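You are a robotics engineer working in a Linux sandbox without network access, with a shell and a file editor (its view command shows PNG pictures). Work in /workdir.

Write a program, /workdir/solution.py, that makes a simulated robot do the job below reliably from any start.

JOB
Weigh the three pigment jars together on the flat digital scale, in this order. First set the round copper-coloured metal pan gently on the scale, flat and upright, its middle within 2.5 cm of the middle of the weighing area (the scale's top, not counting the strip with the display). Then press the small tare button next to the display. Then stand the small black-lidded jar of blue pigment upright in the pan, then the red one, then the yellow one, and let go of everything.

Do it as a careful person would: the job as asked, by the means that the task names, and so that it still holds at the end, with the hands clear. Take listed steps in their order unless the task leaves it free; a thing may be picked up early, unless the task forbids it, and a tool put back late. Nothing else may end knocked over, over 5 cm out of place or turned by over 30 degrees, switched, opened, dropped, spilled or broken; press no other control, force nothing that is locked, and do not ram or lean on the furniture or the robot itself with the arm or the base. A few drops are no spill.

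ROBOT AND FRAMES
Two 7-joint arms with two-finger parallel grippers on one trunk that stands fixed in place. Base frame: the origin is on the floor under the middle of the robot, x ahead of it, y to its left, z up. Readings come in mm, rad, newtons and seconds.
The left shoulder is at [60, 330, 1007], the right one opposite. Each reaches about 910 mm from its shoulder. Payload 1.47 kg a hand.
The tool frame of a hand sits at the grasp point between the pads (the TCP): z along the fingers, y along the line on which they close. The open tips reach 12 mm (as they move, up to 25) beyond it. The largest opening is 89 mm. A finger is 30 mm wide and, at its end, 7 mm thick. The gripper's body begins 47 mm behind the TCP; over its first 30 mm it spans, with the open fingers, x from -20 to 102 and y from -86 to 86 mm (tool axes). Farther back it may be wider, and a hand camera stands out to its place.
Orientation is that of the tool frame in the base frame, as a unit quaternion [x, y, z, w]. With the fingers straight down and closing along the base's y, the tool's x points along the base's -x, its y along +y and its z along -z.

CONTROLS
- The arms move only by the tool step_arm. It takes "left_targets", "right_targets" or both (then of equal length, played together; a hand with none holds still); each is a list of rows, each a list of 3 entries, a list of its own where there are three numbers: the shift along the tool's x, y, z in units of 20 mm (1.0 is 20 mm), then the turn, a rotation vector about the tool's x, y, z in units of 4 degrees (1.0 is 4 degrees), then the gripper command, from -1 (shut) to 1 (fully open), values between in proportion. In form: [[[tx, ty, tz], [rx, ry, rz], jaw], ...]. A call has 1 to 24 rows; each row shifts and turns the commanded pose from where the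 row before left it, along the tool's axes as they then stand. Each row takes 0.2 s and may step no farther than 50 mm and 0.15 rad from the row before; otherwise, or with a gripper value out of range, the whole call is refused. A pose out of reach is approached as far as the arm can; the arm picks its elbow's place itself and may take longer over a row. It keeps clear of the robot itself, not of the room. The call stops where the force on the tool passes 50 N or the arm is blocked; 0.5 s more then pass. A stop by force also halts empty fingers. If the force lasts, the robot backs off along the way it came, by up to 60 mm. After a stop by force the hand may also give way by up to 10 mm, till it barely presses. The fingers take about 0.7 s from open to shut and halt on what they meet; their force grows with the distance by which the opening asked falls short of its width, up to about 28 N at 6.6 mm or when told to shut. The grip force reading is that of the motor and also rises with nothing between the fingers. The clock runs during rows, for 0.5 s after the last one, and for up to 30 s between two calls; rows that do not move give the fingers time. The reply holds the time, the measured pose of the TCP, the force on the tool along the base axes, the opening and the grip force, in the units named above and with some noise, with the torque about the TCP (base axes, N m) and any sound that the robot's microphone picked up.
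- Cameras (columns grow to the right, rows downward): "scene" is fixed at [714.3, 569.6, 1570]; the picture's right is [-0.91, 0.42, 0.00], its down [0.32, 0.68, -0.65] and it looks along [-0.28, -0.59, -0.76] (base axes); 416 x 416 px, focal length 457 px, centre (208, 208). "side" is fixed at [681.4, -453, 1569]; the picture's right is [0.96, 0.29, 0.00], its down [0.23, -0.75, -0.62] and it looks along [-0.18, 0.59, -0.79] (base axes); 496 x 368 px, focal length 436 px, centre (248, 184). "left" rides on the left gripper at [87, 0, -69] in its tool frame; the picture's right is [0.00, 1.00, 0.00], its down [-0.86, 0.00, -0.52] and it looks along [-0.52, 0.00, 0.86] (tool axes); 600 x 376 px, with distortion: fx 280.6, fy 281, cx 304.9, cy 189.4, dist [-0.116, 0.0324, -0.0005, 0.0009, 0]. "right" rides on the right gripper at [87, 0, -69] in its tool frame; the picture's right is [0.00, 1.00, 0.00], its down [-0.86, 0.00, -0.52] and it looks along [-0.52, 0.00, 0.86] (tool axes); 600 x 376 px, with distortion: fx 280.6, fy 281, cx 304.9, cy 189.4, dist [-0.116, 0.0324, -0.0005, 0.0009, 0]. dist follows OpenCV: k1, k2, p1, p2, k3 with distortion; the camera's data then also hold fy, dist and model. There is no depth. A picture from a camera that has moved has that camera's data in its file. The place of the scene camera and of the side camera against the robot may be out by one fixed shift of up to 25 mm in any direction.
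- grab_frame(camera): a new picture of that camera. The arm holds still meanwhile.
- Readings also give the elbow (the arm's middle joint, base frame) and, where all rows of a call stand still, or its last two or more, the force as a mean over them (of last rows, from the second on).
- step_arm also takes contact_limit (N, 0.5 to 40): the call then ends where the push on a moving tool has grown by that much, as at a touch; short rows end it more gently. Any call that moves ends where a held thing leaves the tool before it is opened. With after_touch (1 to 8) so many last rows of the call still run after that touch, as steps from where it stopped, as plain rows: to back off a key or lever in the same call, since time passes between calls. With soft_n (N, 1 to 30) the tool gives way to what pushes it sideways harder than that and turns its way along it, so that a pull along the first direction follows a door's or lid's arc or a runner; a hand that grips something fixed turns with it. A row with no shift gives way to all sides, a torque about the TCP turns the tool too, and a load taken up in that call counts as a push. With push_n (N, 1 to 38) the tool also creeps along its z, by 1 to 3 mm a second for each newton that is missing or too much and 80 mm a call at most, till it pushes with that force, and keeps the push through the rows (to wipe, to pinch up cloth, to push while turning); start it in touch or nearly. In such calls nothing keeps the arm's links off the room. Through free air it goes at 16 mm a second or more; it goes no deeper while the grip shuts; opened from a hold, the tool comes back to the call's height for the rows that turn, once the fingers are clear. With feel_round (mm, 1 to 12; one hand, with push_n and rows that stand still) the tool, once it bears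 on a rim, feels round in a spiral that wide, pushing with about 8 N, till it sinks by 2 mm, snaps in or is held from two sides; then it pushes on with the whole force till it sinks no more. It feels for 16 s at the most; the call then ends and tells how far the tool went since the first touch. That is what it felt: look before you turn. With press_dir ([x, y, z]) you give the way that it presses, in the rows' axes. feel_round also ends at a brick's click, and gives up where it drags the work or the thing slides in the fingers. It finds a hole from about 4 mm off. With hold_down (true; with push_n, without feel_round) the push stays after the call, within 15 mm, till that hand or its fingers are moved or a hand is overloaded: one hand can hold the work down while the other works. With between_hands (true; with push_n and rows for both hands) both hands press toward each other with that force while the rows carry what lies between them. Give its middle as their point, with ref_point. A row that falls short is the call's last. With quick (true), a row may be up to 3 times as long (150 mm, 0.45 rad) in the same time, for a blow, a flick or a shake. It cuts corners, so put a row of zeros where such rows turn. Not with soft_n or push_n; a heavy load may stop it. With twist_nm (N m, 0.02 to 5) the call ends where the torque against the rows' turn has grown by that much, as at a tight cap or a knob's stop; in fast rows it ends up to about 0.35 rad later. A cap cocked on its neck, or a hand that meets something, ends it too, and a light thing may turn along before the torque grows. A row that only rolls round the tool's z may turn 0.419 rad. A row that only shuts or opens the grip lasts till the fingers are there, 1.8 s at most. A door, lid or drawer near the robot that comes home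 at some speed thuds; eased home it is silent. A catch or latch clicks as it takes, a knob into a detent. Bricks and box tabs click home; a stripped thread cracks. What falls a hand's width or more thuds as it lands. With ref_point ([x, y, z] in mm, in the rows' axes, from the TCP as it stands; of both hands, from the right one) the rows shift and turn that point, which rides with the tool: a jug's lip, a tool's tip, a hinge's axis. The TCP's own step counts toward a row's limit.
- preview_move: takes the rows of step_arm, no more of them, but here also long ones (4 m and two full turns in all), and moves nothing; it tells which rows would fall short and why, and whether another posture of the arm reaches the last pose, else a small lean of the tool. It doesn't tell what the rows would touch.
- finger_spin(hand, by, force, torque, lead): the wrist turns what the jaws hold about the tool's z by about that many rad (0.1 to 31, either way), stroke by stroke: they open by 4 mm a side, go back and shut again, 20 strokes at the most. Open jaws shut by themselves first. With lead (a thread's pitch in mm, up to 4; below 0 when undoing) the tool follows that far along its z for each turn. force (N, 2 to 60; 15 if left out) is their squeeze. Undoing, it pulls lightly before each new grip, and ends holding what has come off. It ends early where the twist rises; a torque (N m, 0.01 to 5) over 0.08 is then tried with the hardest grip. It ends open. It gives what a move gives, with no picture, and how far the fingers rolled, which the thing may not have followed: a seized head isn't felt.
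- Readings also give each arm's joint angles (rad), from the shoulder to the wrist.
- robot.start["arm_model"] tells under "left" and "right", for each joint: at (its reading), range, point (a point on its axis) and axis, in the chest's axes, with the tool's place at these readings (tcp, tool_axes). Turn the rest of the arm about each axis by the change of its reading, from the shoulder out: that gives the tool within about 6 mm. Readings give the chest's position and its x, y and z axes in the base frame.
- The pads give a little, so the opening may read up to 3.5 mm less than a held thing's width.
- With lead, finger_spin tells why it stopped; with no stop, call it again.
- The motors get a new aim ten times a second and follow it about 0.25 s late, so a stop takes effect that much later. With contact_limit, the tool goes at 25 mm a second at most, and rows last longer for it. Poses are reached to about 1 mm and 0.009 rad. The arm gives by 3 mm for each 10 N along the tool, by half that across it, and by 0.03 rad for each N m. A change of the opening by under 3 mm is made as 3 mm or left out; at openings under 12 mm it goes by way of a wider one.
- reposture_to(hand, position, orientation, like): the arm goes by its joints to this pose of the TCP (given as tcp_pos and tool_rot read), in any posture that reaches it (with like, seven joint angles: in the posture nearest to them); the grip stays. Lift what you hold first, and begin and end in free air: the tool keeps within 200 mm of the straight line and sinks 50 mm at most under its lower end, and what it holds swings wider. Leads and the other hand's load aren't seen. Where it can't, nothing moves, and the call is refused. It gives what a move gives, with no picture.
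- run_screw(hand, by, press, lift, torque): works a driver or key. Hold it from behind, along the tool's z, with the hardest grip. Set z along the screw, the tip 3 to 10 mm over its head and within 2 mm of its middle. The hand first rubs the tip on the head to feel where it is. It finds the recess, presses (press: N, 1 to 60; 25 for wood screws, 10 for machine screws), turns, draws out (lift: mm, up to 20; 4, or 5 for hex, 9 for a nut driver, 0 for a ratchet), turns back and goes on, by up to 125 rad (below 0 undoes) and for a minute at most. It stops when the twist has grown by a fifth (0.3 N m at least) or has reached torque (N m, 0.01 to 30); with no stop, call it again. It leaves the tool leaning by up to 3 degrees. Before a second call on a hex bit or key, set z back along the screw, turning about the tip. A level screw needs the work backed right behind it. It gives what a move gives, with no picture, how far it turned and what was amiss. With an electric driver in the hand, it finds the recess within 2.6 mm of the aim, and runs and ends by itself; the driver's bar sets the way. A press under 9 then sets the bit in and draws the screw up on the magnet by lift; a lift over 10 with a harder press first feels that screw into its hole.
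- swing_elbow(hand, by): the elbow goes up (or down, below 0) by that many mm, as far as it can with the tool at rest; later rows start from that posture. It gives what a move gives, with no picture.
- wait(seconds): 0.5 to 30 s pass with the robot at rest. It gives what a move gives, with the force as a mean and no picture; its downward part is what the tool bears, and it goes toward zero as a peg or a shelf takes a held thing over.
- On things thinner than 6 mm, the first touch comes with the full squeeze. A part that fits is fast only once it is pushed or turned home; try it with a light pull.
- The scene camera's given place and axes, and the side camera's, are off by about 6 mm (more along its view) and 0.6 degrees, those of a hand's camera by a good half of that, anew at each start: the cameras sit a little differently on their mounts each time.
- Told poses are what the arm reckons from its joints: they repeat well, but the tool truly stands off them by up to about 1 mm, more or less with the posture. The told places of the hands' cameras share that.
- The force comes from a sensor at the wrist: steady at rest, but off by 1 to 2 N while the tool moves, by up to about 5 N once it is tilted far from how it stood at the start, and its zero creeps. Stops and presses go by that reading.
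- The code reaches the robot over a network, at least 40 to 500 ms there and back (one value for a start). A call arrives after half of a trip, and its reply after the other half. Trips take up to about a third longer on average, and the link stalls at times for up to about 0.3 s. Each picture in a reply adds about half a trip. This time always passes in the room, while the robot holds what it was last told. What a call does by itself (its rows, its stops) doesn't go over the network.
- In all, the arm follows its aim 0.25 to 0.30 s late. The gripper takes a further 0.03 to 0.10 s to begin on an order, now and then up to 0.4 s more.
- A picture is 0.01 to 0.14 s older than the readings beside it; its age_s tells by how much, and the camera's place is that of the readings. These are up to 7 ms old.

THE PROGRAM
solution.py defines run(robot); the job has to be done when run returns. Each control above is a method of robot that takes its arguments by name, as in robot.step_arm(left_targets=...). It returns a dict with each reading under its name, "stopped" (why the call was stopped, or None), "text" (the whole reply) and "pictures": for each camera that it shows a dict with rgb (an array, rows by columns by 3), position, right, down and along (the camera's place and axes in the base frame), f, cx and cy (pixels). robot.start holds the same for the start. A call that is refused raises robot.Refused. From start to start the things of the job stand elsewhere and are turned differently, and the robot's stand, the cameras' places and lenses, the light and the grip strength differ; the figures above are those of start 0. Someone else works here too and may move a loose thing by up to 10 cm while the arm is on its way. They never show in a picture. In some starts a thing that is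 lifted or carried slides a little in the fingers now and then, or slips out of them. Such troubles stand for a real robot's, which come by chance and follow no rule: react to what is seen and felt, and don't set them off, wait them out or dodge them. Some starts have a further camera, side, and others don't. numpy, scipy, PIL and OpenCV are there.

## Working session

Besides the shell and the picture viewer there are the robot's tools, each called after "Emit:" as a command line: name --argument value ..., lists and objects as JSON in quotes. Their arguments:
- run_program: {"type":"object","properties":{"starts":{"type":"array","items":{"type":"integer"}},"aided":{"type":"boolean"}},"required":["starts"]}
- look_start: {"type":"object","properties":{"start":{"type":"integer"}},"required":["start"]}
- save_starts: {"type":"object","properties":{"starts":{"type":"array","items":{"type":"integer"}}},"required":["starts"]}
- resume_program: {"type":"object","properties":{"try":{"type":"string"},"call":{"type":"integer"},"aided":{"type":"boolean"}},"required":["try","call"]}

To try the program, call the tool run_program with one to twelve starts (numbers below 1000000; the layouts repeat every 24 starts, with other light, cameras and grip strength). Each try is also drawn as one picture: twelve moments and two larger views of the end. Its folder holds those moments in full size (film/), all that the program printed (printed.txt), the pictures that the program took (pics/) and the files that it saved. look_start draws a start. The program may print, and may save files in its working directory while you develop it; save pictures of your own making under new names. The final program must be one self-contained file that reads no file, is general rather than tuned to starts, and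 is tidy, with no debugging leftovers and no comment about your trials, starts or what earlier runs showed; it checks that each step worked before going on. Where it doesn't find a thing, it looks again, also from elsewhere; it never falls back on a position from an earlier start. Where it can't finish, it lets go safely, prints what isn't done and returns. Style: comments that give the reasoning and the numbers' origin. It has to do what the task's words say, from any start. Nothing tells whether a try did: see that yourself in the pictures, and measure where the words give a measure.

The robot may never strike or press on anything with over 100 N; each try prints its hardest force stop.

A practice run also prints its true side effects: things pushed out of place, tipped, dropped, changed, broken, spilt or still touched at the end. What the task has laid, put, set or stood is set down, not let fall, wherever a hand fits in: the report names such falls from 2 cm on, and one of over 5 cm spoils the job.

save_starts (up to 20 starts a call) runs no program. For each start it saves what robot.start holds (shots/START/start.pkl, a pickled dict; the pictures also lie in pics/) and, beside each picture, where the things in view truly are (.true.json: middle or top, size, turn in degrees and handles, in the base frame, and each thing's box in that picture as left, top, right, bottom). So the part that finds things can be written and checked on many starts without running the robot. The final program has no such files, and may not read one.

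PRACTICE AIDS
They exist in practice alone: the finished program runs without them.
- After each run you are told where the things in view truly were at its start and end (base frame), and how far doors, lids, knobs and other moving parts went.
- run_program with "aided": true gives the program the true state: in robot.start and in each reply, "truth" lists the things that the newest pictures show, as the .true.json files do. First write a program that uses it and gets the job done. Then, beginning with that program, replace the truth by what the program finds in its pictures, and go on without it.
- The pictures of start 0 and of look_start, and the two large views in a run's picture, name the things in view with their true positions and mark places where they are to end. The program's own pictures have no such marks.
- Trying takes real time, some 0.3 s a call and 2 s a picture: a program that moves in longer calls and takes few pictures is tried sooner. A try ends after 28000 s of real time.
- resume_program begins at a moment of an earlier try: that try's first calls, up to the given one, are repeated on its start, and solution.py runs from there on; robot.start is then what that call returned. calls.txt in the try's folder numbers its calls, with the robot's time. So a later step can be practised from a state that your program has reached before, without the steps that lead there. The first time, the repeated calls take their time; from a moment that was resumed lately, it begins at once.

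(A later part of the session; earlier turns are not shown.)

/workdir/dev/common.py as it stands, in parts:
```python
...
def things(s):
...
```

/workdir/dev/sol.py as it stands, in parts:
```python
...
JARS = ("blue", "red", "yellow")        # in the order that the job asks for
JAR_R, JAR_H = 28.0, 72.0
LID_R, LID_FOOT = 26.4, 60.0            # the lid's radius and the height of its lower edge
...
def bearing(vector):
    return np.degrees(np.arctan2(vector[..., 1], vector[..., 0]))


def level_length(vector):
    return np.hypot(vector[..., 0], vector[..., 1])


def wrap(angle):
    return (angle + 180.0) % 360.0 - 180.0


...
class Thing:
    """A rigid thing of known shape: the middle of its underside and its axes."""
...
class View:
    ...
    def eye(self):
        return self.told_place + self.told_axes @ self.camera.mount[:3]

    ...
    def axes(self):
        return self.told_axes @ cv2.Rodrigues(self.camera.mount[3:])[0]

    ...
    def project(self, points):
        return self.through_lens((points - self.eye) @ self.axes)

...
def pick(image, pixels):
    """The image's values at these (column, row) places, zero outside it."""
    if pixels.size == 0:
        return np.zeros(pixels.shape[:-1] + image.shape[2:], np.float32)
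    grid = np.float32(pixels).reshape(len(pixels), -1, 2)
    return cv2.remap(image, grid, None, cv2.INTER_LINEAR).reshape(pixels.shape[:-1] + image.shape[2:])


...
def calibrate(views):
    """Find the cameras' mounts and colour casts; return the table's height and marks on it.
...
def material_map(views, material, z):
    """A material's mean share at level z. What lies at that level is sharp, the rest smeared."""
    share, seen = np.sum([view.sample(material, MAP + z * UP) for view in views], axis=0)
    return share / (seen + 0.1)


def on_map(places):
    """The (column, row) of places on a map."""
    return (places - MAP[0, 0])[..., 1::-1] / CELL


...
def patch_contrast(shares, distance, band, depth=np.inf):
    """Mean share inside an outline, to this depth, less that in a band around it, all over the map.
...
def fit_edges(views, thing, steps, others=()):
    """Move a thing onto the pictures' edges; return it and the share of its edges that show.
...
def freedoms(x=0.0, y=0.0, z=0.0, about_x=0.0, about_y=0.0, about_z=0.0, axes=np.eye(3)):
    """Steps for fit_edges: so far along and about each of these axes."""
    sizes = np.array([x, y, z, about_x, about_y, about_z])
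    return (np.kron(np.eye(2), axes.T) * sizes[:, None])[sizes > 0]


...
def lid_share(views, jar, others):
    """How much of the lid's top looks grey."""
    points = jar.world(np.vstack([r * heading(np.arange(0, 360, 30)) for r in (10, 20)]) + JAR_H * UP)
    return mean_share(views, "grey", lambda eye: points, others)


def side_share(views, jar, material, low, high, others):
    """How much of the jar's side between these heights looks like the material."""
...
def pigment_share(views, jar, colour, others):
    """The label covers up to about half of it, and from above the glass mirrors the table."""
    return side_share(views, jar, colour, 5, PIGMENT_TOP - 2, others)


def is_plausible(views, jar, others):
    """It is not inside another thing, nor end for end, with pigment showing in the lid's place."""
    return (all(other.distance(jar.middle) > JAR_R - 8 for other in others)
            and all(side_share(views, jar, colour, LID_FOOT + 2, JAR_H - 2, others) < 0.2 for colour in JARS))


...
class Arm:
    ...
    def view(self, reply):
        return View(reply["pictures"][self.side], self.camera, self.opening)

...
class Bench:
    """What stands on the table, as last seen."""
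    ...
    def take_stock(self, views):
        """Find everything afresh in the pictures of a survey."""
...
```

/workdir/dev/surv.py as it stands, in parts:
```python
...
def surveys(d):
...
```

```bash
cd /workdir/dev; cat parts/5_job.py; cat tail.py; cat t12.py; echo ------; cat t13.py; cat surv.py; cat rec.py; cat t9.py; cat t4.py; cat build.py; cat show.py; cat ed.py
```

```text
# ---------------------------------------------------------------------------------------
# The job
# ---------------------------------------------------------------------------------------
# Poses of the left hand (mirrored for the right) from which its camera covers the table.
# They are above shoulder height, clear of all that stands there, and differ in yaw, tilt
# and height as the calibration needs. The last is where an idle hand waits.
STATIONS = np.array([[600, 150, 1090, 0, 0, 0], [680, 170, 1120, 0, 30, 0], [400, 200, 1150, 0, 30, 0],
                     [480, 230, 1140, 80, 20, 0], [430, 470, 1150, 70, 10, 0]], float)
LEAVING = (10.0, 2.0)   # a pace at which the fingers rise straight
TRIES = 14              # for each step; the survey after a mishap counts as one

Step = namedtuple("Step", "name is_done do")


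def grips(arm, kind):
    """Whether the opening is that of a jar's glass or lid, or of the pan's wall (5 mm, more if pried)."""
    return 1.5 < arm.opening < 20 if kind == "pan" else abs(arm.opening - 2 * LID_R) < 7


def touch_force(load):
    """Its weight (8.8 N for the pan, 1.9 N for a jar) and more than the sensor's error on top."""
    return 12.0 if load.kind == "pan" else 4.0


def check_grip(arm):
    if not grips(arm, arm.held.kind):
        raise Trouble(f"the {called(arm.held.kind)} has slipped out")


def carry_pan(arm, way):
    """In legs of some 20 mm, since a pan that has slid drags and would shove the scale along.

    It then pries the fingers apart, and the ground takes over part of its tipping moment."""
    opening, moment = arm.opening, level_length(arm.read("torque"))
    for pose in way[1:]:
        arm.go([pose], arm.pace)
        if abs(arm.opening - opening) > 1 or level_length(arm.read("torque")) < 0.7 * moment:
            raise Trouble("the pan has slid in the fingers")


class Job:
    def __init__(self, robot):
        link = Link(robot)
        self.arms = [Arm(link, side) for side in ("left", "right")]
        self.views = [arm.view(robot.start) for arm in self.arms]
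        self.bench = None
        self.surveys = 0
        self.fresh = False      # whether the bench can be trusted to be as last seen
        self.origin = None      # the thing in the hand, as it was before it was taken
        self.set_down = set()   # what a hand has set down and not taken again
        self.tared = self.inspected = False

    # Getting about, and looking

    def station(self, arm, number):
        """Later surveys look from other places, past whatever hid a thing before."""
        pose = STATIONS[number].copy()
        if self.surveys and number != -1:
            x, y, _ = heading(137.5 * self.surveys)     # the golden angle never repeats
            pose += [35 * x, 60 * y, 0, 20 * x, 0, 0]
        return pose * [1, arm.outward, 1, arm.outward, 1, 1]

    def travel(self, arm, goal):
        arm.go(best_way(self.bench, arm, goal), arm.pace)

    def park(self, but=None):
        for arm in self.arms:
            rest = self.station(arm, -1)
            if arm is but or np.linalg.norm(arm.pose - rest) < 20:
                continue
            if self.fresh:
                self.travel(arm, rest)
            else:
                arm.go([arm.aloft(STATIONS[:, 2].min()), rest], BRISK)

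    def survey(self):
        self.park()
        views, self.views = self.views, []
        for arm in self.arms:
            if arm.jaw < 1:
                arm.set_opening(WIDE_OPEN)
            for number in (*range(len(STATIONS) - 1), -1):
                arm.go([self.station(arm, number)], BRISK)
                views.append(arm.look())
        self.surveys += 1
        self.bench = self.bench or Bench(views)
        self.bench.take_stock(views)
        self.fresh = True

    def confirm(self, view, kind, limit, load=None):
        """Find a thing in this picture, within limit of where it was; return its shift."""
        thing = self.bench[kind]
        others = self.bench.all_but(kind, "scale") + ([load] if load else [])
        steps = freedoms(4, 4, about_z=4 * (kind == "scale" or thing.lean >= FLAT))
        seen, support = fit_edges([view], thing, steps, others)
        # Up to a quarter of the edges agree by chance. From close by, a lid's facets are
        # coarser than the fit allows for and the hand shades the jar, so less is asked there.
        least = 0.3 if np.linalg.norm(view.eye - thing.middle) < 140 else 0.45
        if support < least or np.linalg.norm(seen.middle - thing.middle) > limit:
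            raise Trouble(f"the {called(kind)} is not where it was expected")
        self.bench.note(seen)
        return seen.middle - thing.middle

    # Taking things and setting them down

    def take(self, arm, kind, grasp):
        """Grip a thing and lift it. It may be moved meanwhile, so it is looked at twice on the way."""
        self.park(but=arm)
        arm.set_opening(jaw_room(self.bench, kind, self.bench[kind].middle))
        self.travel(arm, raised(grasp, HOVER))
        grasp = grasp + np.r_[self.confirm(arm.look(), kind, 10), 0, 0, 0]
        arm.go([raised(grasp, arm.pose[2] - grasp[2]), grasp], SLOW, contact_limit=8)
        self.confirm(arm.look(), kind, 7)
        unloaded = arm.steady_force()
        arm.set_opening(0)
        if not grips(arm, kind):
            raise Trouble(f"the fingers shut to {arm.opening:.0f} mm on the {called(kind)}")
        for jar in self.bench.jars_in_pan() if kind == "pan" else []:
            del self.bench.things[jar.kind]     # they ride along and have to be found again
        self.origin = self.bench.things.pop(kind)
        self.set_down.discard(kind)
        self.inspected = False
        arm.held = into_tool(self.origin, arm.pose)
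        if kind in JARS:        # the fingers have centred it
            arm.held.foot[1] -= arm.held.middle[1]
        arm.go([raised(arm.pose, LIFT)], SLOW)
        if unloaded - arm.steady_force() < 0.9:     # half a jar's weight
            raise Trouble(f"the {called(kind)} did not come up with the hand")
        check_grip(arm)

    def see_pan_in_hand(self, arm):
        """Its wall has facets, so it shifts in the pinch; it can also slide, swivel and sag there."""
        pose = arm.pose
        pan, (x, y, z) = out_of_tool(arm.held, pose), tool_axes(pose).T
        steps = ([np.r_[shift, 0, 0, 0] for shift in (4 * x, 2 * z)]
                 + [np.r_[np.cross(np.radians(turn), pan.middle - pose[:3]), turn] for turn in (x, y)])
        seen, support = fit_edges([arm.look()], pan, np.array(steps))
        if support > 0.7:
            arm.held = into_tool(seen, pose)

    def put(self, arm, spot, lying):
        """Carry the load over the spot, lower it by touch, let go and look at it."""
        kind = arm.held.kind
        way = carry_way(self.bench, arm, spot, lying)
        if kind == "pan":
            carry_pan(arm, way)
            self.see_pan_in_hand(arm)
        else:
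            arm.go(way, arm.pace)
            check_grip(arm)
            if self.bench.over_pan(spot):
                spot = spot + self.confirm(arm.look(), "pan", 8, out_of_tool(arm.held, arm.pose))
        landing = landing_pose(arm.held, spot, way[-1][3], lying)
        arm.go([raised(landing, arm.pose[2] - landing[2])], SLOW)
        # A touch higher up than a slide explains is on the pan's rim or another jar.
        if not self.lower(arm, landing) or arm.pose[2] - landing[2] > SLIDE + 3:
            raise Trouble(f"the {called(kind)} did not meet the ground where it should")
        yaw = bearing(out_of_tool(arm.held, arm.pose).axes[:, 2])
        self.bench.note(lying_jar(kind, spot, yaw) if lying else Thing(kind, spot))
        self.set_down.add(kind)
        arm.set_opening(jaw_room(self.bench, kind, spot))
        arm.held = None
        arm.go([raised(landing, HOVER)], LEAVING)
        self.confirm(arm.look(), kind, 20)

    def lower(self, arm, landing):
        """Down until the ground bears the load; the last 10 mm very gently."""
        touch = touch_force(arm.held)
        touched = (arm.drive([raised(landing, 10)], SLOW, contact_limit=touch)
                   or arm.drive([raised(landing, -22)], CREEP, contact_limit=touch))
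        check_grip(arm)
        return touched

    def advance(self, kind, spots):
        """Make the next move that brings a thing to one of the spots."""
        if move := next_move(self.bench, self.arms, self.bench[kind], spots):
            self.take(move.arm, kind, move.grasp)
            self.put(move.arm, move.spot, move.lying)
        elif self.bench.stands_in_pan(kind):    # it slipped in, and the fingers don't fit round it
            self.set_down.add(kind)
        else:
            raise Trouble(f"no hand can take the {called(kind)} where it has to go")

    def let_go(self):
        """After a mishap: what is still held is set down, and the hands open."""
        for arm in self.arms:
            if arm.held and arm.held.kind in JARS and grips(arm, arm.held.kind):
                self.put_back(arm)
            # The pan may be held by its very rim, so it is safest set down right where it is.
            if arm.held and grips(arm, arm.held.kind):
                arm.drive([np.r_[arm.pose[:2], self.bench.table + JAR_R, arm.pose[3:]]], SLOW,
                          contact_limit=touch_force(arm.held))
            arm.held = None
            if arm.jaw == -1 and arm.opening > 1:
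                arm.set_opening(min(max(arm.opening + 14, 40), WIDE_OPEN))

    def put_back(self, arm):
        """Return a jar to where it was taken; things may have moved, so pass above all of them."""
        spot = np.r_[self.origin.middle[:2], self.bench.ground(self.origin.middle)]
        highest = self.bench.table + SCALE_H + PAN_FLOOR + JAR_H        # a jar in the pan
        try:
            if level_length(out_of_tool(arm.held, arm.pose).middle - spot) > 30:
                arm.go([arm.aloft(highest + JAR_GRIP + SLIDE)], arm.pace)
            self.put(arm, spot, self.origin.lean > 45)
        except Trouble as trouble:
            print(f"While putting it back: {trouble}.")

    # The steps

    def pan_is_set(self):
        """The job allows 25 mm; with the pan still empty it is worth doing better."""
        if "pan" not in self.set_down or len(self.bench.only("pan", "scale")) < 2:
            return False
        off = self.bench["pan"].foot - self.bench["scale"].world(WEIGHING_MIDDLE)
        return self.bench["pan"].lean < FLAT and np.linalg.norm(off) < (22 if self.tared else 15)

    def set_pan(self):
        self.advance("pan", [self.bench["scale"].world(WEIGHING_MIDDLE)])

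    def tare(self):
        arm = nearest(self.arms, self.bench["scale"].world(BUTTON))
        self.check_scale(arm)
        if not self.pan_is_set():       # this closer look says otherwise
            return
        button = self.bench["scale"].world(BUTTON)
        # The shut tips are 30 mm wide; 5 mm off the button's middle they miss the weighing area.
        aim = button + 5 * heading(bearing(button - self.bench["pan"].foot)) + tip_reach(0) * UP
        cost, _, press = best_pose(self.bench, arm, [np.r_[aim, yaw, 0, 0] for yaw in YAWS], 0, ["scale"])
        if cost >= FORBIDDEN:
            raise Trouble("the hand has no room at the tare button")
        arm.set_opening(0)
        self.travel(arm, raised(press, HOVER))
        arm.go([raised(press, 7)], SLOW, contact_limit=8)
        if not arm.drive([raised(press, -7)], CREEP, contact_limit=5):
            raise Trouble("the fingers did not meet the tare button")
        arm.step([[[0, 0, 0], [0, 0, 0], arm.jaw]] * 4, push_n=8)      # enough for its whole travel
        arm.go([raised(press, HOVER + 10)], LEAVING)
        self.check_scale(arm, digits=1)     # "0 g"
        self.tared = True

    def check_scale(self, arm, digits=None):
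        """Confirm the scale, all that is on it and, if given, how many digits its display shows.

        The camera is on the robot's side, to see past the pan's rim. If the display glares
        or the arm cannot get there, it looks from another angle."""
        self.park(but=arm)
        arm.set_opening(WIDE_OPEN)
        for yaw in arm.outward * np.array([-90, 90, -60, 60]):
            eye = self.bench["scale"].world(DISPLAY) + [-45, 0, 260] + 70 * heading(yaw)
            pose = np.r_[eye, yaw, 15, 0]
            pose[:3] -= tool_axes(pose) @ CAMERA_PLACE
            try:
                way = best_way(self.bench, arm, pose)
            except Trouble:
                continue
            arm.go(way, arm.pace)
            view = arm.look()
            for thing in self.bench.only("scale", "pan") + self.bench.jars_in_pan():
                self.confirm(view, thing.kind, 8)
            if digits in (None, digit_count(view, self.bench["scale"])):
                return
        raise Trouble("the display is not seen to show what it should")

    def jar_is_stood(self, colour):
        return colour in self.set_down and self.bench.stands_in_pan(colour)

    def stand_jar(self, colour):
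        middle = self.bench["pan"].foot + PAN_FLOOR * UP
        near, far = sorted(self.arms, key=lambda arm: level_length(middle - arm.shoulder))
        others = [jar for jar in self.bench.jars_in_pan() if jar.kind != colour]
        # Straight ahead of its arm a far spot can be reached by tilting, so one is put there.
        spots = jar_spots(middle, [jar.middle for jar in others], near.facing(middle))
        if not spots:       # a jar has been knocked into the middle: it is moved aside first
            inmost = min(others, key=lambda jar: level_length(jar.middle - middle))
            self.set_down.discard(inmost.kind)
            raise Trouble(f"the {called(inmost.kind)} leaves no room in the pan")
        # The spot that the farther arm reaches best is kept for a jar that needs it.
        self.advance(colour, sorted(spots, key=lambda spot: -level_length(spot - far.shoulder)))

    def inspect(self):
        self.check_scale(nearest(self.arms, self.bench["pan"].foot), digits=3)      # "570 g"
        self.inspected = True

    def undone(self):
        steps = [Step("setting the pan on the scale", self.pan_is_set, self.set_pan),
                 Step("taring the scale", lambda: self.tared, self.tare),
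                 *[Step(f"standing the {colour} jar in the pan", partial(self.jar_is_stood, colour),
                        partial(self.stand_jar, colour)) for colour in JARS],
                 Step("checking the result", lambda: self.inspected, self.inspect)]
        return [step for step in steps if not step.is_done()]

    def work(self):
        """Always do the first step that is not done; after any mishap, survey the table again."""
        tries = Counter()
        while (steps := self.undone()) and tries[steps[0].name] < TRIES:
            tries[steps[0].name] += 1
            try:
                if self.fresh:
                    steps[0].do()
                else:
                    self.let_go()
                    self.survey()
            except Trouble as trouble:
                print(f"While {steps[0].name}: {trouble}.")
                self.fresh = False
        try:
            self.let_go()
            self.park()
        except Trouble as trouble:
            print(f"While clearing the hands: {trouble}.")


def run(robot):
    job = Job(robot)
    job.work()
    undone = [step.name for step in job.undone()]
    print(f"Not done: {'; '.join(undone)}." if undone else "All done.")


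# ===== development log (not part of the final program) =====
import time as _time, pickle as _pickle, traceback as _tb
np.set_printoptions(suppress=True, precision=1, linewidth=200)
_S = {"truth": {}, "n": 0, "f": None, "t0": _time.process_time()}
def _log(*a):
    if _S["f"] is None: _S["f"] = open("log.txt", "w")
    print(*a, file=_S["f"], flush=True)
def _true(thing):
    name = {"pan": "warmer pan", "scale": "kitchen scale", "tin": "brush tin", "bowl": "mixing bowl"}.get(thing.kind, "pigment jar")
    c = _S["truth"].get(name)
    if not c or thing.kind == "brush": return ""
    c = min(c, key=lambda t: np.linalg.norm(np.array(t["centre"]) - thing.middle))
    return f"err {thing.middle - np.array(c['centre'])} tilt {c.get('tilt')}"
_call = Link.call
def _logged_call(self, control, **a):
    r = _call(self, control, **a); _S["n"] += 1
    T = {}
    for t in r.get("truth") or []:
        if "centre" in t: T.setdefault(t["name"], []).append(t)
    if control == "grab_frame":
        arm = [x for x in _S["job"].arms if x.side == a["camera"]][0]
        _S.setdefault("looks", []).append(dict(n=_S["n"], side=arm.side, pose=arm.pose, opening=arm.opening, truth=r.get("truth"), held=arm.held and (arm.held.kind, arm.held.foot, arm.held.axes)))
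        _pickle.dump(_S["looks"], open("looks.pkl", "wb"))
        for name, ts in T.items():
            for t in ts:
                old = _S["truth"].get(name, [])
                if old and min(np.linalg.norm(np.subtract(t["centre"], o["centre"])) for o in old) > 12 and not any(x.held for x in _S["job"].arms) and name not in ("paint tube",):
                    _log("  TRUTH", name, t["centre"], t.get("tilt"))
            _S["truth"][name] = ts + ([o for o in _S["truth"].get(name, []) if min(np.linalg.norm(np.subtract(t["centre"], o["centre"])) for t in ts) > 40][:3 - len(ts)] if name in ("pigment jar", "flat brush") else [])
        return r
    side = _S["side"] = next((k[:-8] for k in a if k.endswith("_targets")), a.get("hand", _S.get("side", "right")))
    g = lambda k: np.array(r[f"{side}_{k}"])
    arm = [x for x in _S["job"].arms if x.side == side][0]
    if arm.held:
        name = "warmer pan" if arm.held.kind == "pan" else "pigment jar"
        load = out_of_tool(arm.held, arm.pose)
        if T.get(name):
            t = min(T[name], key=lambda t: np.linalg.norm(t["centre"] - load.middle)); d = t["centre"] - load.middle
            key = (np.round(d @ tool_axes(arm.pose)), t["tilt"])
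            old = _S.get("key", (np.zeros(3), 0))
            if np.abs(key[0] - old[0]).max() > 2 or abs(key[1] - old[1]) > 3: _log("  HELD off(tool)", *key); _S["key"] = key
    else: _S["key"] = (np.zeros(3), 0)
    for t in T.get("kitchen scale tare button", []):
        if a.get("push_n"): _log("  BUTTON", t["now"], g("contact_force"))
    extra = [l for l in r["text"].splitlines() if "sound" in l.lower()]
    _log(f"  #{_S['n']} t{r['t']:.0f} {control[:4]} {side[0]} n{len(a.get(side + '_targets', []))} {a.get('contact_limit', '')} {arm.pose} F{g('contact_force')} T{(g('torque') * 100).round()} gap {g('finger_gap')} G{g('grasp_force')} q{g('joint angles')}", (r["stopped"] or "")[:150], *extra)
    return r
Link.call = _logged_call
_fit = fit_edges
def fit_edges(views, thing, steps, others=()):
    seen, support = _fit(views, thing, steps, others)
    if len(views) <= 2:
        _log(f" FIT {thing.kind} n{len(steps)} #{_S['n']} sup {support:.2f} at {seen.foot} shift {seen.middle - thing.middle} lean {seen.lean:.1f}", _true(seen))
    return seen, support
_bw = best_way
def best_way(bench, arm, goal):
    w = _bw(bench, arm, goal)
    if arm.foreseen: return w
    st, li, _ = arm.rehearse(w[None]); _S["elbow"] = li[0, -1, 2]
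    _log(f" WAY n{len(w)} strain {st.max():.2f} armroom {bench.room(li).min() - ARM_RADIUS:.0f} zmax {w[:, 2].max():.0f}"); return w
_travel = Job.travel
def _logged_travel(self, arm, goal):
    _travel(self, arm, goal); _log(f" ELBOW err {np.linalg.norm(arm.read('elbow') - _S['elbow']):.0f} z {arm.read('elbow')[2]:.0f} dz {arm.read('elbow')[2] - _S['elbow'][2]:.0f}")
Job.travel = _logged_travel
_tw = digit_count
def digit_count(view, scale):
    w = _tw(view, scale); _log(" TEXT", w); return w
_bm = next_move
def next_move(*a, **k):
    m = _bm(*a, **k); _log(" MOVE none" if not m else f" MOVE {a[2].kind} cost {m.cost:.2f} {m.arm and m.arm.side} grasp {m.grasp} spot {m.spot} {'lying' if m.lying else ''}"); return m
_ts = Bench.take_stock
def _take_stock(self, views, *a):
    try: _ts(self, views, *a)
    finally:
        _log(f" STOCK #{_S['n']} table {self.table:.1f} brushes {sum(t.kind == 'brush' for t in self.clutter)}")
        for t in self.all_but():
            if t.kind != "brush": _log(f"   {t.kind} {t.foot} lean {t.lean:.0f}", _true(t))
        _pickle.dump({"table": self.table, **{x.side: (x.camera.mount, x.camera.gain) for x in _S["job"].arms}}, open("cal.pkl", "wb"))
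Bench.take_stock = _take_stock
def _trouble(self, *a):
    Exception.__init__(self, *a); _log(" plan:" if any(f.name == "first_feasible" for f in _tb.extract_stack()) else " TROUBLE", *a)
Trouble.__init__ = _trouble
_init = Job.__init__
def _job_init(self, robot):
    _S["job"] = self; _init(self, robot)
Job.__init__ = _job_init
_run = run
def run(robot):
    try: _run(robot)
    except Exception:
        _log(_tb.format_exc()); raise
    finally: _log(f"cpu {_time.process_time() - _S['t0']:.0f}")
from surv import *
import sol
B=None
for k,(e,V,table,T) in enumerate(surveys('/workdir/runs/016_start106')):
    B=B or Bench(V); B.take_stock(V)
    print(e,'brush yaws',[int(round(wrap(bearing(b.axes[:,2])))) for b in B.clutter if b.kind=='brush'])
    if 'blue' not in B.things:
        p=[459,-28,B.table] if k<2 else [428,12,B.table]
        scr=[B['pan']]+B.clutter[:1]
        j,s=fit_edges(V,Thing('blue',p),freedoms(4,4,1),scr)
        g=material_map(V,'grey',B.table+72)**3; c=np.int32(on_map(np.array(p)))
        pc=patch_contrast(g,lambda p: level_length(p)-LID_R,12)
        print('  sup',s,'lid',lid_share(V,j,scr),'plaus',is_plausible(V,j,scr),[round(side_share(V,j,c_,LID_FOOT+2,JAR_H-2,scr),2) for c_ in JARS],'disc',pc[c[1]-2:c[1]+3,c[0]-2:c[0]+3].max(),'pig',pigment_share(V,j,'blue',scr))
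------
from rec import *
import re
rows=[]
for d in sorted(glob.glob('/workdir/runs/01[0234]_*')):
    log=open(d+'/log.txt').read().splitlines()
    try: L,table=looks(d)
    except AssertionError: continue
    last=None
    for l in log:
        m=re.match(r' FIT scale n3 #(\d+) sup \S+ at \[(.*?)\]',l)
        if m: last=(int(m.group(1)),np.array(m.group(2).split(),float))
        if l.startswith(' TEXT') and last:
            v=view(L[last[0]]); sc,_=fit_edges([v],Thing('scale',last[1]),freedoms(1,1,about_z=1))
            step=.5
            down, across = (np.arange(-half + 3, half - 3, step) for half in DISPLAY_HALF)
            points = np.stack(np.meshgrid(down, across, [0.0], indexing="ij"), -1)[:, :, 0]
            px=v.project(sc.world(DISPLAY+points))
            light = cv2.GaussianBlur(pick(v.rgb, px).mean(axis=2), (0, 0), 1) + 1
            paper = cv2.morphologyEx(light, cv2.MORPH_CLOSE, np.ones((21, 21)))
            ink=(1-light/paper).max(axis=0)
            rows.append((d[-11:],last[0],l.split()[1],light,ink,paper))
pickle.dump(rows,open('disp.pkl','wb'))
for r in rows:
    ink=r[4]
    w=lambda t:0.5*np.ptp(np.flatnonzero(ink>t)) if ink.max()>t else 0
    if r[2]=='None' or ink.max()<.5 or len({round((w(t)-18)/10.5) for t in (.12,.15,.2,.3)})>1: print(r[0],r[1],r[2],f'max {ink.max():.2f} min {ink.min():.2f} paper {r[5].min():.0f}-{r[5].max():.0f}',[w(t) for t in (.08,.1,.12,.15,.2,.3)])
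print(len(rows))
print('blank noise',np.sort([r[4][:35].max() for r in rows if r[2]!='None' and float(r[2])<32]).round(2).tolist())
print('first digit',np.sort([r[4][:26].max() for r in rows if r[2]!='None' and float(r[2])>32]).round(2).tolist())
from rec import *
import re
def surveys(d):
    L,table=looks(d)
    ends=[int(m.group(1)) for m in re.finditer(r'STOCK #(\d+)',open(d+'/log.txt').read())]
    for e in ends:
        ns=[n for n in L if n<=e][-10:]
        T={}
        for n in ns:
            for t in L[n]['truth'] or []:
                if 'centre' in t: T[(t['name'],tuple(np.round(np.array(t['centre'])/4)))]=t
        yield e,[view(L[n]) for n in ns],table,list(T.values())
import sys,time,pickle,glob; sys.path.insert(0,'/workdir/dev')
from common import runpics,things
from mont import mont
from sol import *
np.set_printoptions(suppress=True,precision=1,linewidth=200)
def looks(d):
    L=pickle.load(open(d+'/looks.pkl','rb')); cal=pickle.load(open(d+'/cal.pkl','rb')); C={}
    for s in('left','right'):
        C[s]=Camera(); C[s].mount,C[s].gain=cal[s]
    P=[p for p in runpics(d) if not p['name'].startswith('000')]
    P.sort(key=lambda p:int(p['name'].split('_')[0]))
    assert len(P)==len(L),(len(P),len(L))
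    for l,p in zip(L,P): l['pic']=p; l['cam']=C[l['side']]
    return {l['n']:l for l in L},cal['table']
def view(l): return View(l['pic'],l['cam'],l['opening'])
def true(l,name): return [t for t in l['truth'] or [] if t['name']==name and 'centre' in t]
def truejar(l,near):
    t=min(true(l,'pigment jar'),key=lambda t:np.linalg.norm(t['centre']-near)); return Thing('red',np.array(t['centre'])-36*UP),t
def draw(v,ths,k=1,gamma=.7):
    im=np.uint8(255*(v.rgb/255)**gamma)[...,::-1].copy(); im=cv2.resize(im,None,fx=k,fy=k,interpolation=cv2.INTER_CUBIC)
    for t,c in zip(ths,[(0,255,0),(255,0,255),(255,255,0),(0,255,255)]*5):
        for p in v.project(t.world(t.edges(v.eye)[0])): cv2.circle(im,(int((p[0]+.5)*k),int((p[1]+.5)*k)),1,c,-1)
    return im
from surv import *
from multiprocessing import Pool
import sol
def one(d):
 o=[]; B=None; n=0
 for e,V,table,T in surveys(d):
  t=time.time(); n+=1
  try:
    B=B or Bench(V); B.take_stock(V)
  except Trouble as x: o.append(f'{d[-11:]} #{e} {x}'); continue
  J=[t for t in T if t['name']=='pigment jar']; s=f'{d[-11:]} #{e} {time.time()-t:.0f}s'; bad=False
  for c,name in [('pan','warmer pan'),('scale','kitchen scale')]+[(c,'pigment jar') for c in JARS]:
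    if c not in B.things: s+=f' | {c} MISSING'; bad=True; continue
    j=B[c]; TT=[t for t in T if t['name']==name]
    if not TT: s+=f' | {c} ?'; continue
    tj=min(TT,key=lambda t:np.linalg.norm(t['centre']-j.middle)); err=np.linalg.norm(tj['centre']-j.middle)
    s+=f" | {c[0]}{'P' if c in JARS and B.over_pan(j.middle) else ''} e{err:.0f} l{j.lean:.0f}/{tj['tilt']}"
    bad|=err>4 or abs(j.lean-tj['tilt'])>5
  if bad or 'all' in sys.argv: o.append(s)
 return '\n'.join(o+[f'{d[-11:]}: {n} surveys'])
with Pool(2) as P: print('\n'.join(P.map(one,sorted(sum([glob.glob('/workdir/runs/'+a) for a in sys.argv[1:]],[])),1)))
# offline planning test on all layouts with true places
import sys,time; sys.path.insert(0,'/workdir/dev')
from common import *
from sol import *
np.set_printoptions(suppress=True,precision=0,linewidth=200)
class R: pass
for s in map(int,sys.argv[1:]):
    r=R(); r.start=load(s); J=Job(r); T=things(s); B=J.bench=Bench.__new__(Bench); B.table=780.; B.things={}; t=time.time()
    f=lambda k:[*T[k][:2],780]
    B.note(Thing('scale',T['area']-WEIGHING_MIDDLE))
    for k in('pan',)+JARS: B.note(Thing(k,f(k)))
    tin=Thing('tin',f('tin')); B.clutter=[tin,Thing('bowl',f('bowl'))]+[Thing('brush',tin.world(39*heading(y)+125*UP),turned(y,30)) for y in(-80.,-70.,-60.)]
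    B.wood=np.float32((MAP[...,0]>T['area'][0]-480)&(MAP[...,0]<T['area'][0]+170)&(MAP[...,1]<T['area'][1]+455))
    def adv(kind,spots):
        m=next_move(B,J.arms,B[kind],spots)
        l=best_landing(B,m.arm,into_tool(m.thing,m.grasp),[m.spot],m.lying,m.grasp[3])
        print(f' {kind[0]}{"" if m.spot[2]>790 else "(relay %s)"%m.spot[:2]} {m.arm.side[0].upper()} {m.cost:.1f} y{m.grasp[3]:.0f}>{l[2][3]:.0f} t{m.grasp[4]:.0f}',end=' |')
        B.note(Thing(kind,m.spot)); J.set_down.add(kind)
    J.arms=[a.after(np.linspace(a.pose,J.station(a,-1),20),89.) for a in J.arms]
    J.advance=adv; print(s,end=''); J.tared=J.inspected=True
    try:
        for _ in range(9):
            if J.undone(): J.undone()[0].do()
    except Trouble as e: print('NONE',e,end='')
    print(round(time.time()-t))
import sys,glob
s='\n\n\n'.join(open(f).read().strip('\n') for f in sorted(glob.glob('/workdir/dev/parts/*.py')))+'\n'
open('/workdir/dev/sol.py','w').write(s)
if 'final' not in sys.argv: s+=open('/workdir/dev/tail.py').read()
for x in sys.argv[1:]:
    if x.endswith('.py'): s+=open(x).read()
open('/workdir/solution.py','w').write(s)
compile(s,'solution.py','exec'); print(len(s.splitlines()),'lines')
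import sys,re,glob
pat=sys.argv[2] if len(sys.argv)>2 else 'TROUBLE|HELD|MOVE|cpu|sound|Error'
for d in sorted(glob.glob('/workdir/runs/'+sys.argv[1])):
    print('==',d.split('/')[-1])
    for l in open(d+'/log.txt'):
        if re.search(pat,l):
            l=re.sub(r' +',' ',l.rstrip()); l=re.sub(r'stopped in row (\d+) \(\w+ hand\): the force on the tool changed.*',r'touch\1',l); l=re.sub(r' T\[.*?\]','',l)
            print(l[:int(sys.argv[3]) if len(sys.argv)>3 else 200])
def sub(p,a,b):
    p='/workdir/dev/'+(p if '.' in p else [f for f in __import__('glob').glob('parts/*.py',root_dir='/workdir/dev') if f.startswith('parts/'+p)][0])
    s=open(p).read(); assert s.count(a)==1,(p,a,s.count(a)); open(p,'w').write(s.replace(a,b))
```

```bash
cd /workdir/dev; cat > t12.py <<'E'
from surv import *
import sol
B=None
for k,(e,V,table,T) in enumerate(surveys('/workdir/runs/016_start106')):
    B=B or Bench(V)
    try: B.take_stock(V)
    except Trouble as x: print(e,x, [v.eye.round() for v in V]); continue
    print(e,'brush yaws',[int(round(wrap(bearing(b.axes[:,2])))) for b in B.clutter if b.kind=='brush'], {k:t.foot for k,t in B.things.items()})
    if 'blue' not in B.things:
        p=[459,-28,B.table] if k<2 else [428,12,B.table]
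        scr=[B['pan']]+B.clutter[:1]
        j,s=fit_edges(V,Thing('blue',p),freedoms(4,4,1),scr)
        g=material_map(V,'grey',B.table+72)**3; c=np.int32(on_map(np.array(p)))
        pc=patch_contrast(g,lambda p: level_length(p)-LID_R,12)
        print('  sup',s,'lid',lid_share(V,j,scr),'plaus',is_plausible(V,j,scr),[round(side_share(V,j,c_,LID_FOOT+2,JAR_H-2,scr),2) for c_ in JARS],'disc',pc[c[1]-2:c[1]+3,c[0]-2:c[0]+3].max(),'pig',pigment_share(V,j,'blue',scr))
E
python3 t12.py; python3 show.py '016_start106' 'TROUBLE|STOCK|MOVE|^   ' 120; nproc
```

```text
24 the scale is not to be seen [array([ 683.,  153., 1155.]), array([ 720.,  174., 1216.]), array([ 440.,  203., 1246.]), array([ 486.,  286., 1229.]), array([ 450.,  537., 1227.]), array([ 688., -151., 1163.]), array([ 719., -171., 1229.]), array([ 437., -201., 1256.]), array([ 490., -285., 1241.]), array([ 455., -538., 1239.])]
91 the scale is not to be seen [array([ 655.,  173., 1154.]), array([ 694.,  205., 1217.]), array([ 413.,  234., 1246.]), array([ 475.,  321., 1227.]), array([ 450.,  537., 1227.]), array([ 660., -170., 1165.]), array([ 692., -201., 1228.]), array([ 411., -233., 1257.]), array([ 477., -322., 1240.]), array([ 455., -538., 1239.])]
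120 the scale is not to be seen [array([ 685.,   96., 1153.]), array([ 722.,  116., 1217.]), array([ 443.,  146., 1246.]), array([ 487.,  225., 1228.]), array([ 450.,  537., 1226.]), array([ 690.,  -93., 1162.]), array([ 721., -113., 1228.]), array([ 441., -142., 1258.]), array([ 490., -226., 1239.]), array([ 455., -538., 1239.])]
140 the scale is not to be seen [array([ 700.,  218., 1154.]), array([ 739.,  229., 1216.]), array([ 459.,  259., 1246.]), array([ 496.,  332., 1228.]), array([ 450.,  537., 1227.]), array([ 707., -215., 1165.]), array([ 739., -226., 1228.]), array([ 458., -255., 1257.]), array([ 500., -333., 1240.]), array([ 454., -539., 1237.])]
160 the scale is not to be seen [array([ 645.,  116., 1154.]), array([ 684.,  150., 1218.]), array([ 404.,  180., 1246.]), array([ 470.,  269., 1227.]), array([ 449.,  537., 1227.]), array([ 648., -110., 1162.]), array([ 682., -148., 1229.]), array([ 402., -178., 1258.]), array([ 473., -268., 1240.]), array([ 455., -539., 1237.])]
180 the scale is not to be seen [array([ 707.,  145., 1153.]), array([ 745.,  152., 1217.]), array([ 468.,  183., 1248.]), array([ 498.,  253., 1227.]), array([ 450.,  537., 1228.]), array([ 714., -145., 1166.]), array([ 745., -149., 1228.]), array([ 467., -178., 1258.]), array([ 502., -253., 1240.]), array([ 455., -539., 1239.])]
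200 the scale is not to be seen [array([ 673.,  204., 1153.]), array([ 712.,  229., 1216.]), array([ 431.,  258., 1246.]), array([ 482.,  342., 1228.]), array([ 449.,  538., 1227.]), array([ 679., -200., 1164.]), array([ 708., -224., 1228.]), array([ 429., -255., 1259.]), array([ 486., -342., 1239.]), array([ 454., -539., 1239.])]
220 the scale is not to be seen [array([ 665.,   87., 1155.]), array([ 703.,  114., 1216.]), array([ 424.,  144., 1245.]), array([ 478.,  230., 1228.]), array([ 452.,  537., 1226.]), array([ 672.,  -84., 1165.]), array([ 702., -112., 1228.]), array([ 421., -141., 1257.]), array([ 483., -230., 1239.]), array([ 452., -539., 1237.])]
== 016_start106
 STOCK #24 table 780.0 brushes 12
 tin [366.5 103.8 780. ] lean 0
 bowl [120. 344. 780.] lean 0
 scale [ 666.5 -249.4 780. ] lean 0
 pan [ 349.4 -224.7 780. ] lean 0
 red [737.5 130.9 780. ] lean 0
 yellow [606.8 -66.7 779.1] lean 11
 MOVE pan cost 0.41 right grasp [ 349.4 -139.7 822. -0. 0. -8. ] spot [ 684.5 -249.3 798. ]
 TROUBLE the blue jar is not to be seen
 STOCK #91 table 780.0 brushes 12
 tin [366.2 103.7 780. ] lean 0
 bowl [120. 353. 780.] lean 0
 scale [ 666.4 -249.5 780. ] lean 0
 pan [ 687.5 -247.2 798. ] lean 0
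 red [737.1 131.4 780. ] lean 0
 blue [458.6 -26.5 780. ] lean 0
 MOVE blue cost 1.55 right grasp [458.6 -26.5 830. 90. 10. 0. ] spot [ 728.2 -241.8 804. ]
 TROUBLE the blue jar is not where it was expected
 STOCK #120 table 780.0 brushes 8
 tin [365.9 103.9 780. ] lean 0
 bowl [120. 335. 780.] lean 0
 scale [ 666.8 -249.9 780. ] lean 0
 pan [ 687.6 -247.8 798. ] lean 0
 red [737.6 131.5 780. ] lean 0
 blue [429.3 14.4 780. ] lean 0
 MOVE none
 TROUBLE no hand can take the blue jar where it has to go
 STOCK #140 table 780.0 brushes 23
 tin [365.8 103.4 780. ] lean 0
 bowl [120. 350. 780.] lean 0
 scale [ 666.7 -248.8 780. ] lean 0
 pan [ 687.9 -247.1 798. ] lean 0
 blue [428.4 12.6 780. ] lean 0
 red [737. 131.4 780. ] lean 0
 yellow [604.6 -53.6 780. ] lean 0
 MOVE none
 TROUBLE no hand can take the blue jar where it has to go
 STOCK #160 table 780.0 brushes 15
 tin [366.4 103.7 780. ] lean 0
 bowl [120. 344. 780.] lean 0
 scale [ 667. -249.8 780. ] lean 0
 pan [ 688.2 -247.8 798. ] lean 0
 blue [429.3 12.7 780. ] lean 0
 red [738.4 131.1 780. ] lean 0
 MOVE none
 TROUBLE no hand can take the blue jar where it has to go
 STOCK #180 table 780.0 brushes 10
 tin [366.1 103.4 780. ] lean 0
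 bowl [120. 338. 780.] lean 0
 scale [ 666.5 -249.8 780. ] lean 0
 pan [ 686.9 -247.4 798. ] lean 0
 blue [428.6 12.5 780. ] lean 0
 yellow [618.1 -40. 782.9] lean 16
 MOVE none
 TROUBLE no hand can take the blue jar where it has to go
 STOCK #200 table 780.0 brushes 16
 tin [366.2 103.6 780. ] lean 0
 scale [ 666.3 -249.2 780. ] lean 0
 pan [ 687.5 -247.1 798. ] lean 0
 red [737.3 131.3 780. ] lean 0
 TROUBLE the blue jar is not to be seen
 STOCK #220 table 780.0 brushes 8
 tin [366.1 103.8 780. ] lean 0
 scale [ 666.4 -250.2 780. ] lean 0
 pan [ 687.4 -247.8 798. ] lean 0
 red [737.9 131.4 780. ] lean 0
 blue [428.7 13.7 780. ] lean 0
2
```

```bash
cd /workdir/dev; cat common.py; cat mont.py; ls /workdir/runs/016_start106 /workdir/runs/016_start106/pics | head -30; cat > t14.py <<'E'
from surv import *
e,V,table,T=next(surveys('/workdir/runs/016_start106'))
ims=[np.uint8(v.rgb)[...,::-1] for v in V]
cv2.imwrite('a.png',np.vstack([np.hstack(ims[i:i+3]) for i in (0,5)]+[np.hstack([ims[3],ims[8],ims[9]])]))
print(V[0].camera.gain,V[5].camera.gain,V[0].camera.mount)
B=Bench(V); print(V[0].camera.gain,V[5].camera.gain,B.table)
E
python3 t14.py
```

```text
import pickle, json, glob, numpy as np
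def load(s):
    st=pickle.load(open(f'/workdir/shots/{s}/start.pkl','rb'))
    return st
def truth(s):
    out={}
    for f in glob.glob(f'/workdir/shots/{s}/pics/*.true.json'):
        for t in json.load(open(f))['things']:
            k=(t['name'],tuple(t.get('centre',t.get('top'))))
            out[k]=t
    return list(out.values())
import cv2, os
def runpics(d,cams=('left','right')):
    out=[]
    for f in sorted(glob.glob(f'{d}/pics/*.png')):
        n,c=os.path.basename(f)[:-4].split('_')[:2]
        if c not in cams: continue
        p=json.load(open(f[:-4]+'.json'))
        p={k:(np.array(v) if isinstance(v,list) else v) for k,v in p.items()}
        p['rgb']=cv2.imread(f)[...,::-1].copy(); p['name']=os.path.basename(f)[:-4]; p['cam']=c
        out.append(p)
    return out
def things(s):
    T=truth(s%24)+(truth(s%24+24) if s%24<16 else [])
    g=lambda n,k='centre':[np.array(t[k]) for t in T if t['name']==n and k in t]
    jars=None
    for ss in (s%24,s%24+24):
      for f in glob.glob(f'/workdir/shots/{ss}/pics/*.true.json'):
        j=[np.array(t['centre']) for t in json.load(open(f))['things'] if t['name']=='pigment jar']
        if len(j)==3: jars=j
    return dict(pan=g('warmer pan')[0],area=g('kitchen scale pan','top')[0],tin=g('brush tin')[0],bowl=g('mixing bowl')[0],blue=jars[0],red=jars[1],yellow=jars[2])
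import sys,cv2,numpy as np,os
def mont(files,out,n=3,W=600,H=376):
    ims=[]
    for f in files:
        im=cv2.imread(f) if isinstance(f,str) else f
        k=min(W/im.shape[1],H/im.shape[0]); im=cv2.resize(im,None,fx=k,fy=k,interpolation=cv2.INTER_AREA if k<1 else cv2.INTER_CUBIC)[:H,:W]
        c=np.zeros((H,W,3),np.uint8); c[:im.shape[0],:im.shape[1]]=im
        if isinstance(f,str): cv2.putText(c,os.path.basename(f)[:-4],(4,14),0,0.5,(0,255,0),1)
        ims.append(c)
    while len(ims)%n: ims.append(np.zeros((H,W,3),np.uint8))
    cv2.imwrite(out,np.vstack([np.hstack(ims[i:i+n]) for i in range(0,len(ims),n)]))
if __name__=='__main__':
    n=int(sys.argv[2]);W=int(sys.argv[3]); mont(sys.argv[4:],sys.argv[1],n,W,int(W*376/600))
/workdir/runs/016_start106:
cal.pkl
calls.txt
film
film.png
log.txt
looks.pkl
pics
printed.txt
solution.py

/workdir/runs/016_start106/pics:
000_left.json
000_left.png
000_right.json
000_right.png
000_scene.json
000_scene.png
000_side.json
000_side.png
009_left.json
009_left.png
011_left.json
011_left.png
013_left.json
013_left.png
016_left.json
016_left.png
019_left.json
019_left.png
[0.9 1.  1. ] [0.9 0.8 0.5] [-3.8  0.2  7.4  0.  -0.   0. ]
[1. 1. 1.] [0.8 0.8 0.5] 779.9002893617699
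```

View /workdir/dev/a.png

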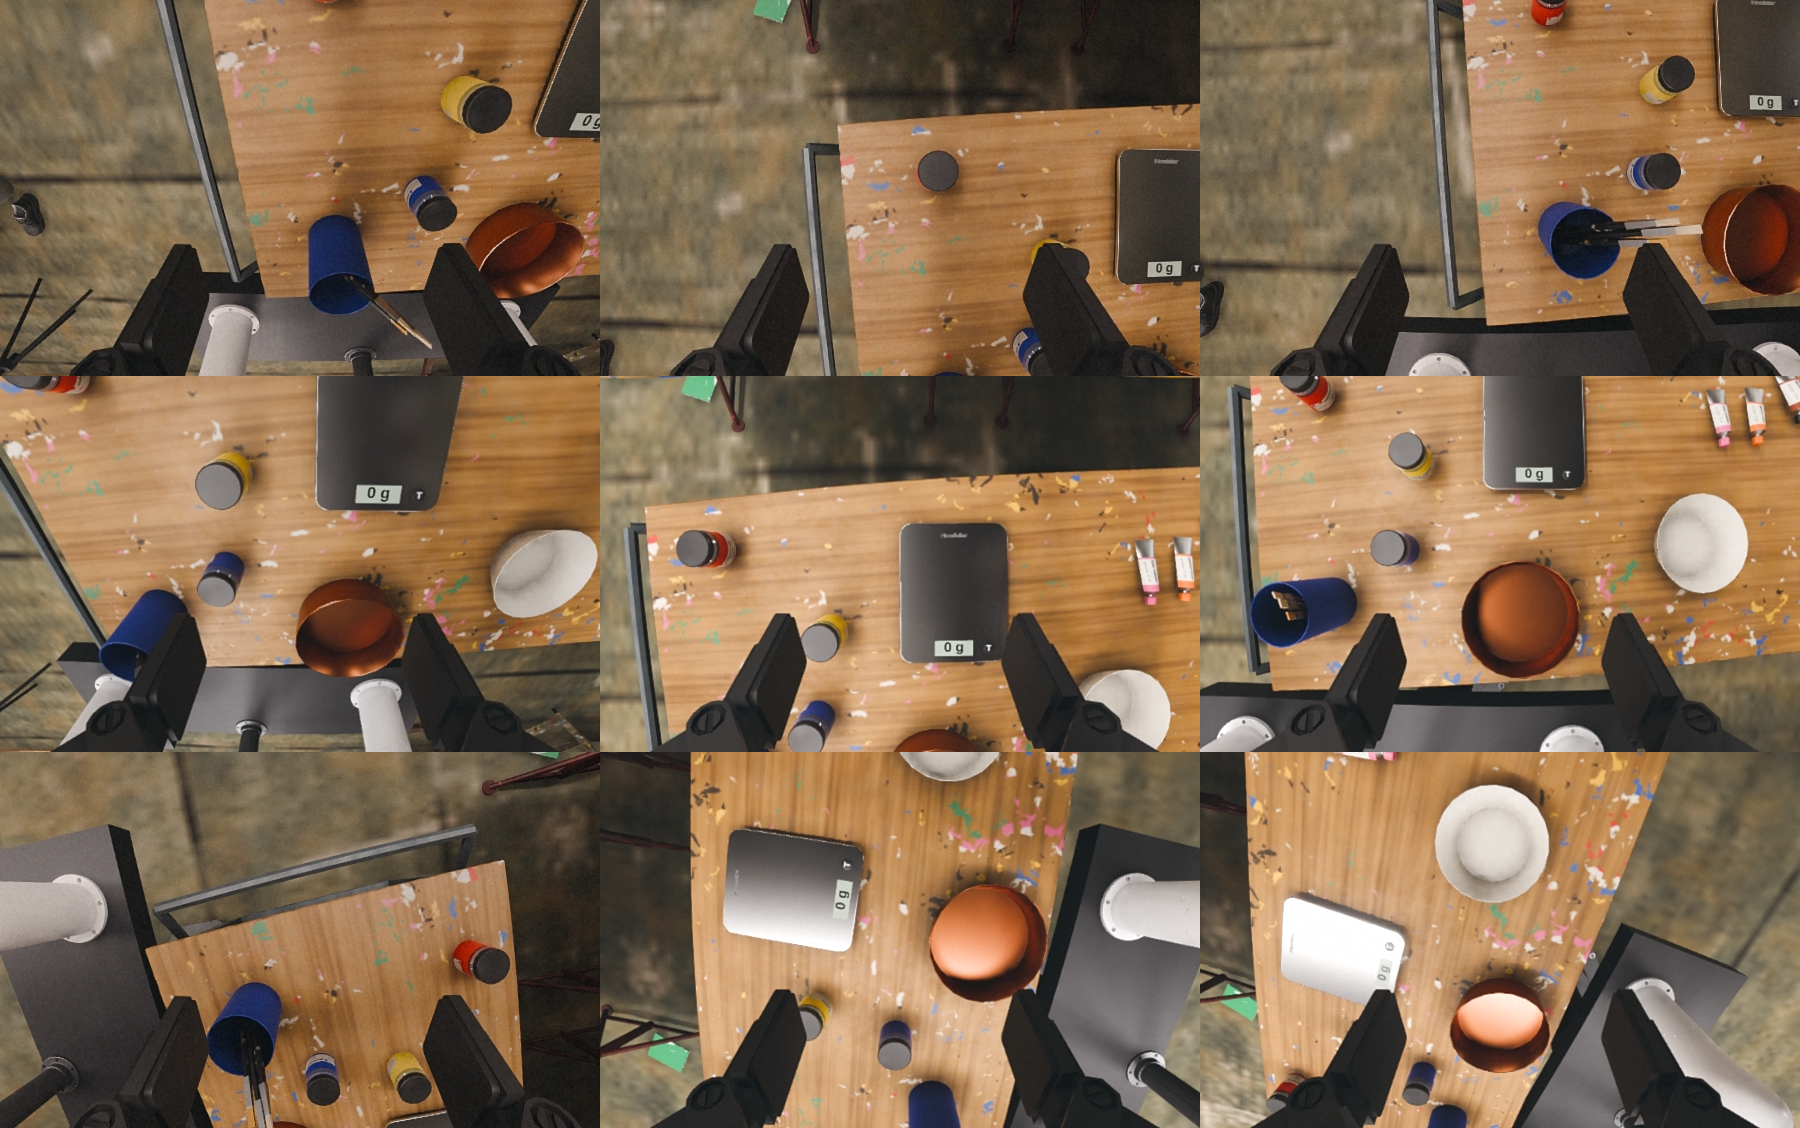

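```bash
cd /workdir/dev; ls /workdir/runs | sed 's/_start/ /' | awk '{a[$1]=a[$1]" "$2} END{for(k in a) print k, a[k]}' | sort; cat > t15.py <<'E'
# collect colour samples of the first survey for each run and camera
from surv import *
from multiprocessing import Pool
import sol
def one(d):
    try: e,V,table,T=next(surveys(d))
    except Exception as x: return []
    out=[]
    def bc(camera,views,marks):
        low, high = np.percentile(marks, [2, 98], axis=0)
        points = np.random.default_rng(0).uniform(low, high, (20000, 3))
        colours = np.vstack([pick(view.rgb, pixels)[pick(view.clear, pixels) > 0.99] for view in views for pixels in [view.project(points)]]) + 4
        out.append([d[-12:],colours,camera.gain.copy(),views])
    sol.balance_colours=bc
    try: z,m=calibrate(V)
    except Trouble: return []
    s=int(d.split('start')[1]); T=things(s)
    for o in out:
        views=o.pop(); g=[]
        for c,r,h in ((T['area'],60,18),(T['bowl'],50,25)):
            P=np.r_[c[:2],780+h]+np.random.default_rng(0).uniform(-1,1,(1000,3))*[r*.7,r*.7,0]
            C=np.vstack([pick(v.rgb,px)[pick(v.clear,px)>.99] for v in views for px in [v.project(P)]])+4
            g.append(np.median(np.log(C[:,:2]/C[:,1:]),axis=0) if len(C) else np.full(2,np.nan))
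        o.append(g)
    return out
D={}
for d in sorted(glob.glob('/workdir/runs/*')):
    if glob.glob(d+'/cal.pkl'): D[d.split('start')[1]]=d
with Pool(2) as P: R=sum(P.map(one,list(D.values()),1),[])
pickle.dump(R,open('col.pkl','wb')); print(len(R))
E
time python3 t15.py
```

```text
003  0
004  22 5 6 7
005  0 1 10 2 22 3 4 5 6 7 8 9
006  0
007  0
008  0
009  1 2 3 4 5 6
010  10 14 21 22 23 4 7 8
011  1 13 3 7
012  11 12 14 15 16 17 18 19 20 21 22 9
013  17 19 41 65
014  0 1 11 2 3 6 7 8
015  10 12 13 15 16 4 5 9
016  100 101 102 103 104 105 106 107 108 109 110 111
76
real	1m0.759s
user	1m52.192s
sys	0m2.835s
```

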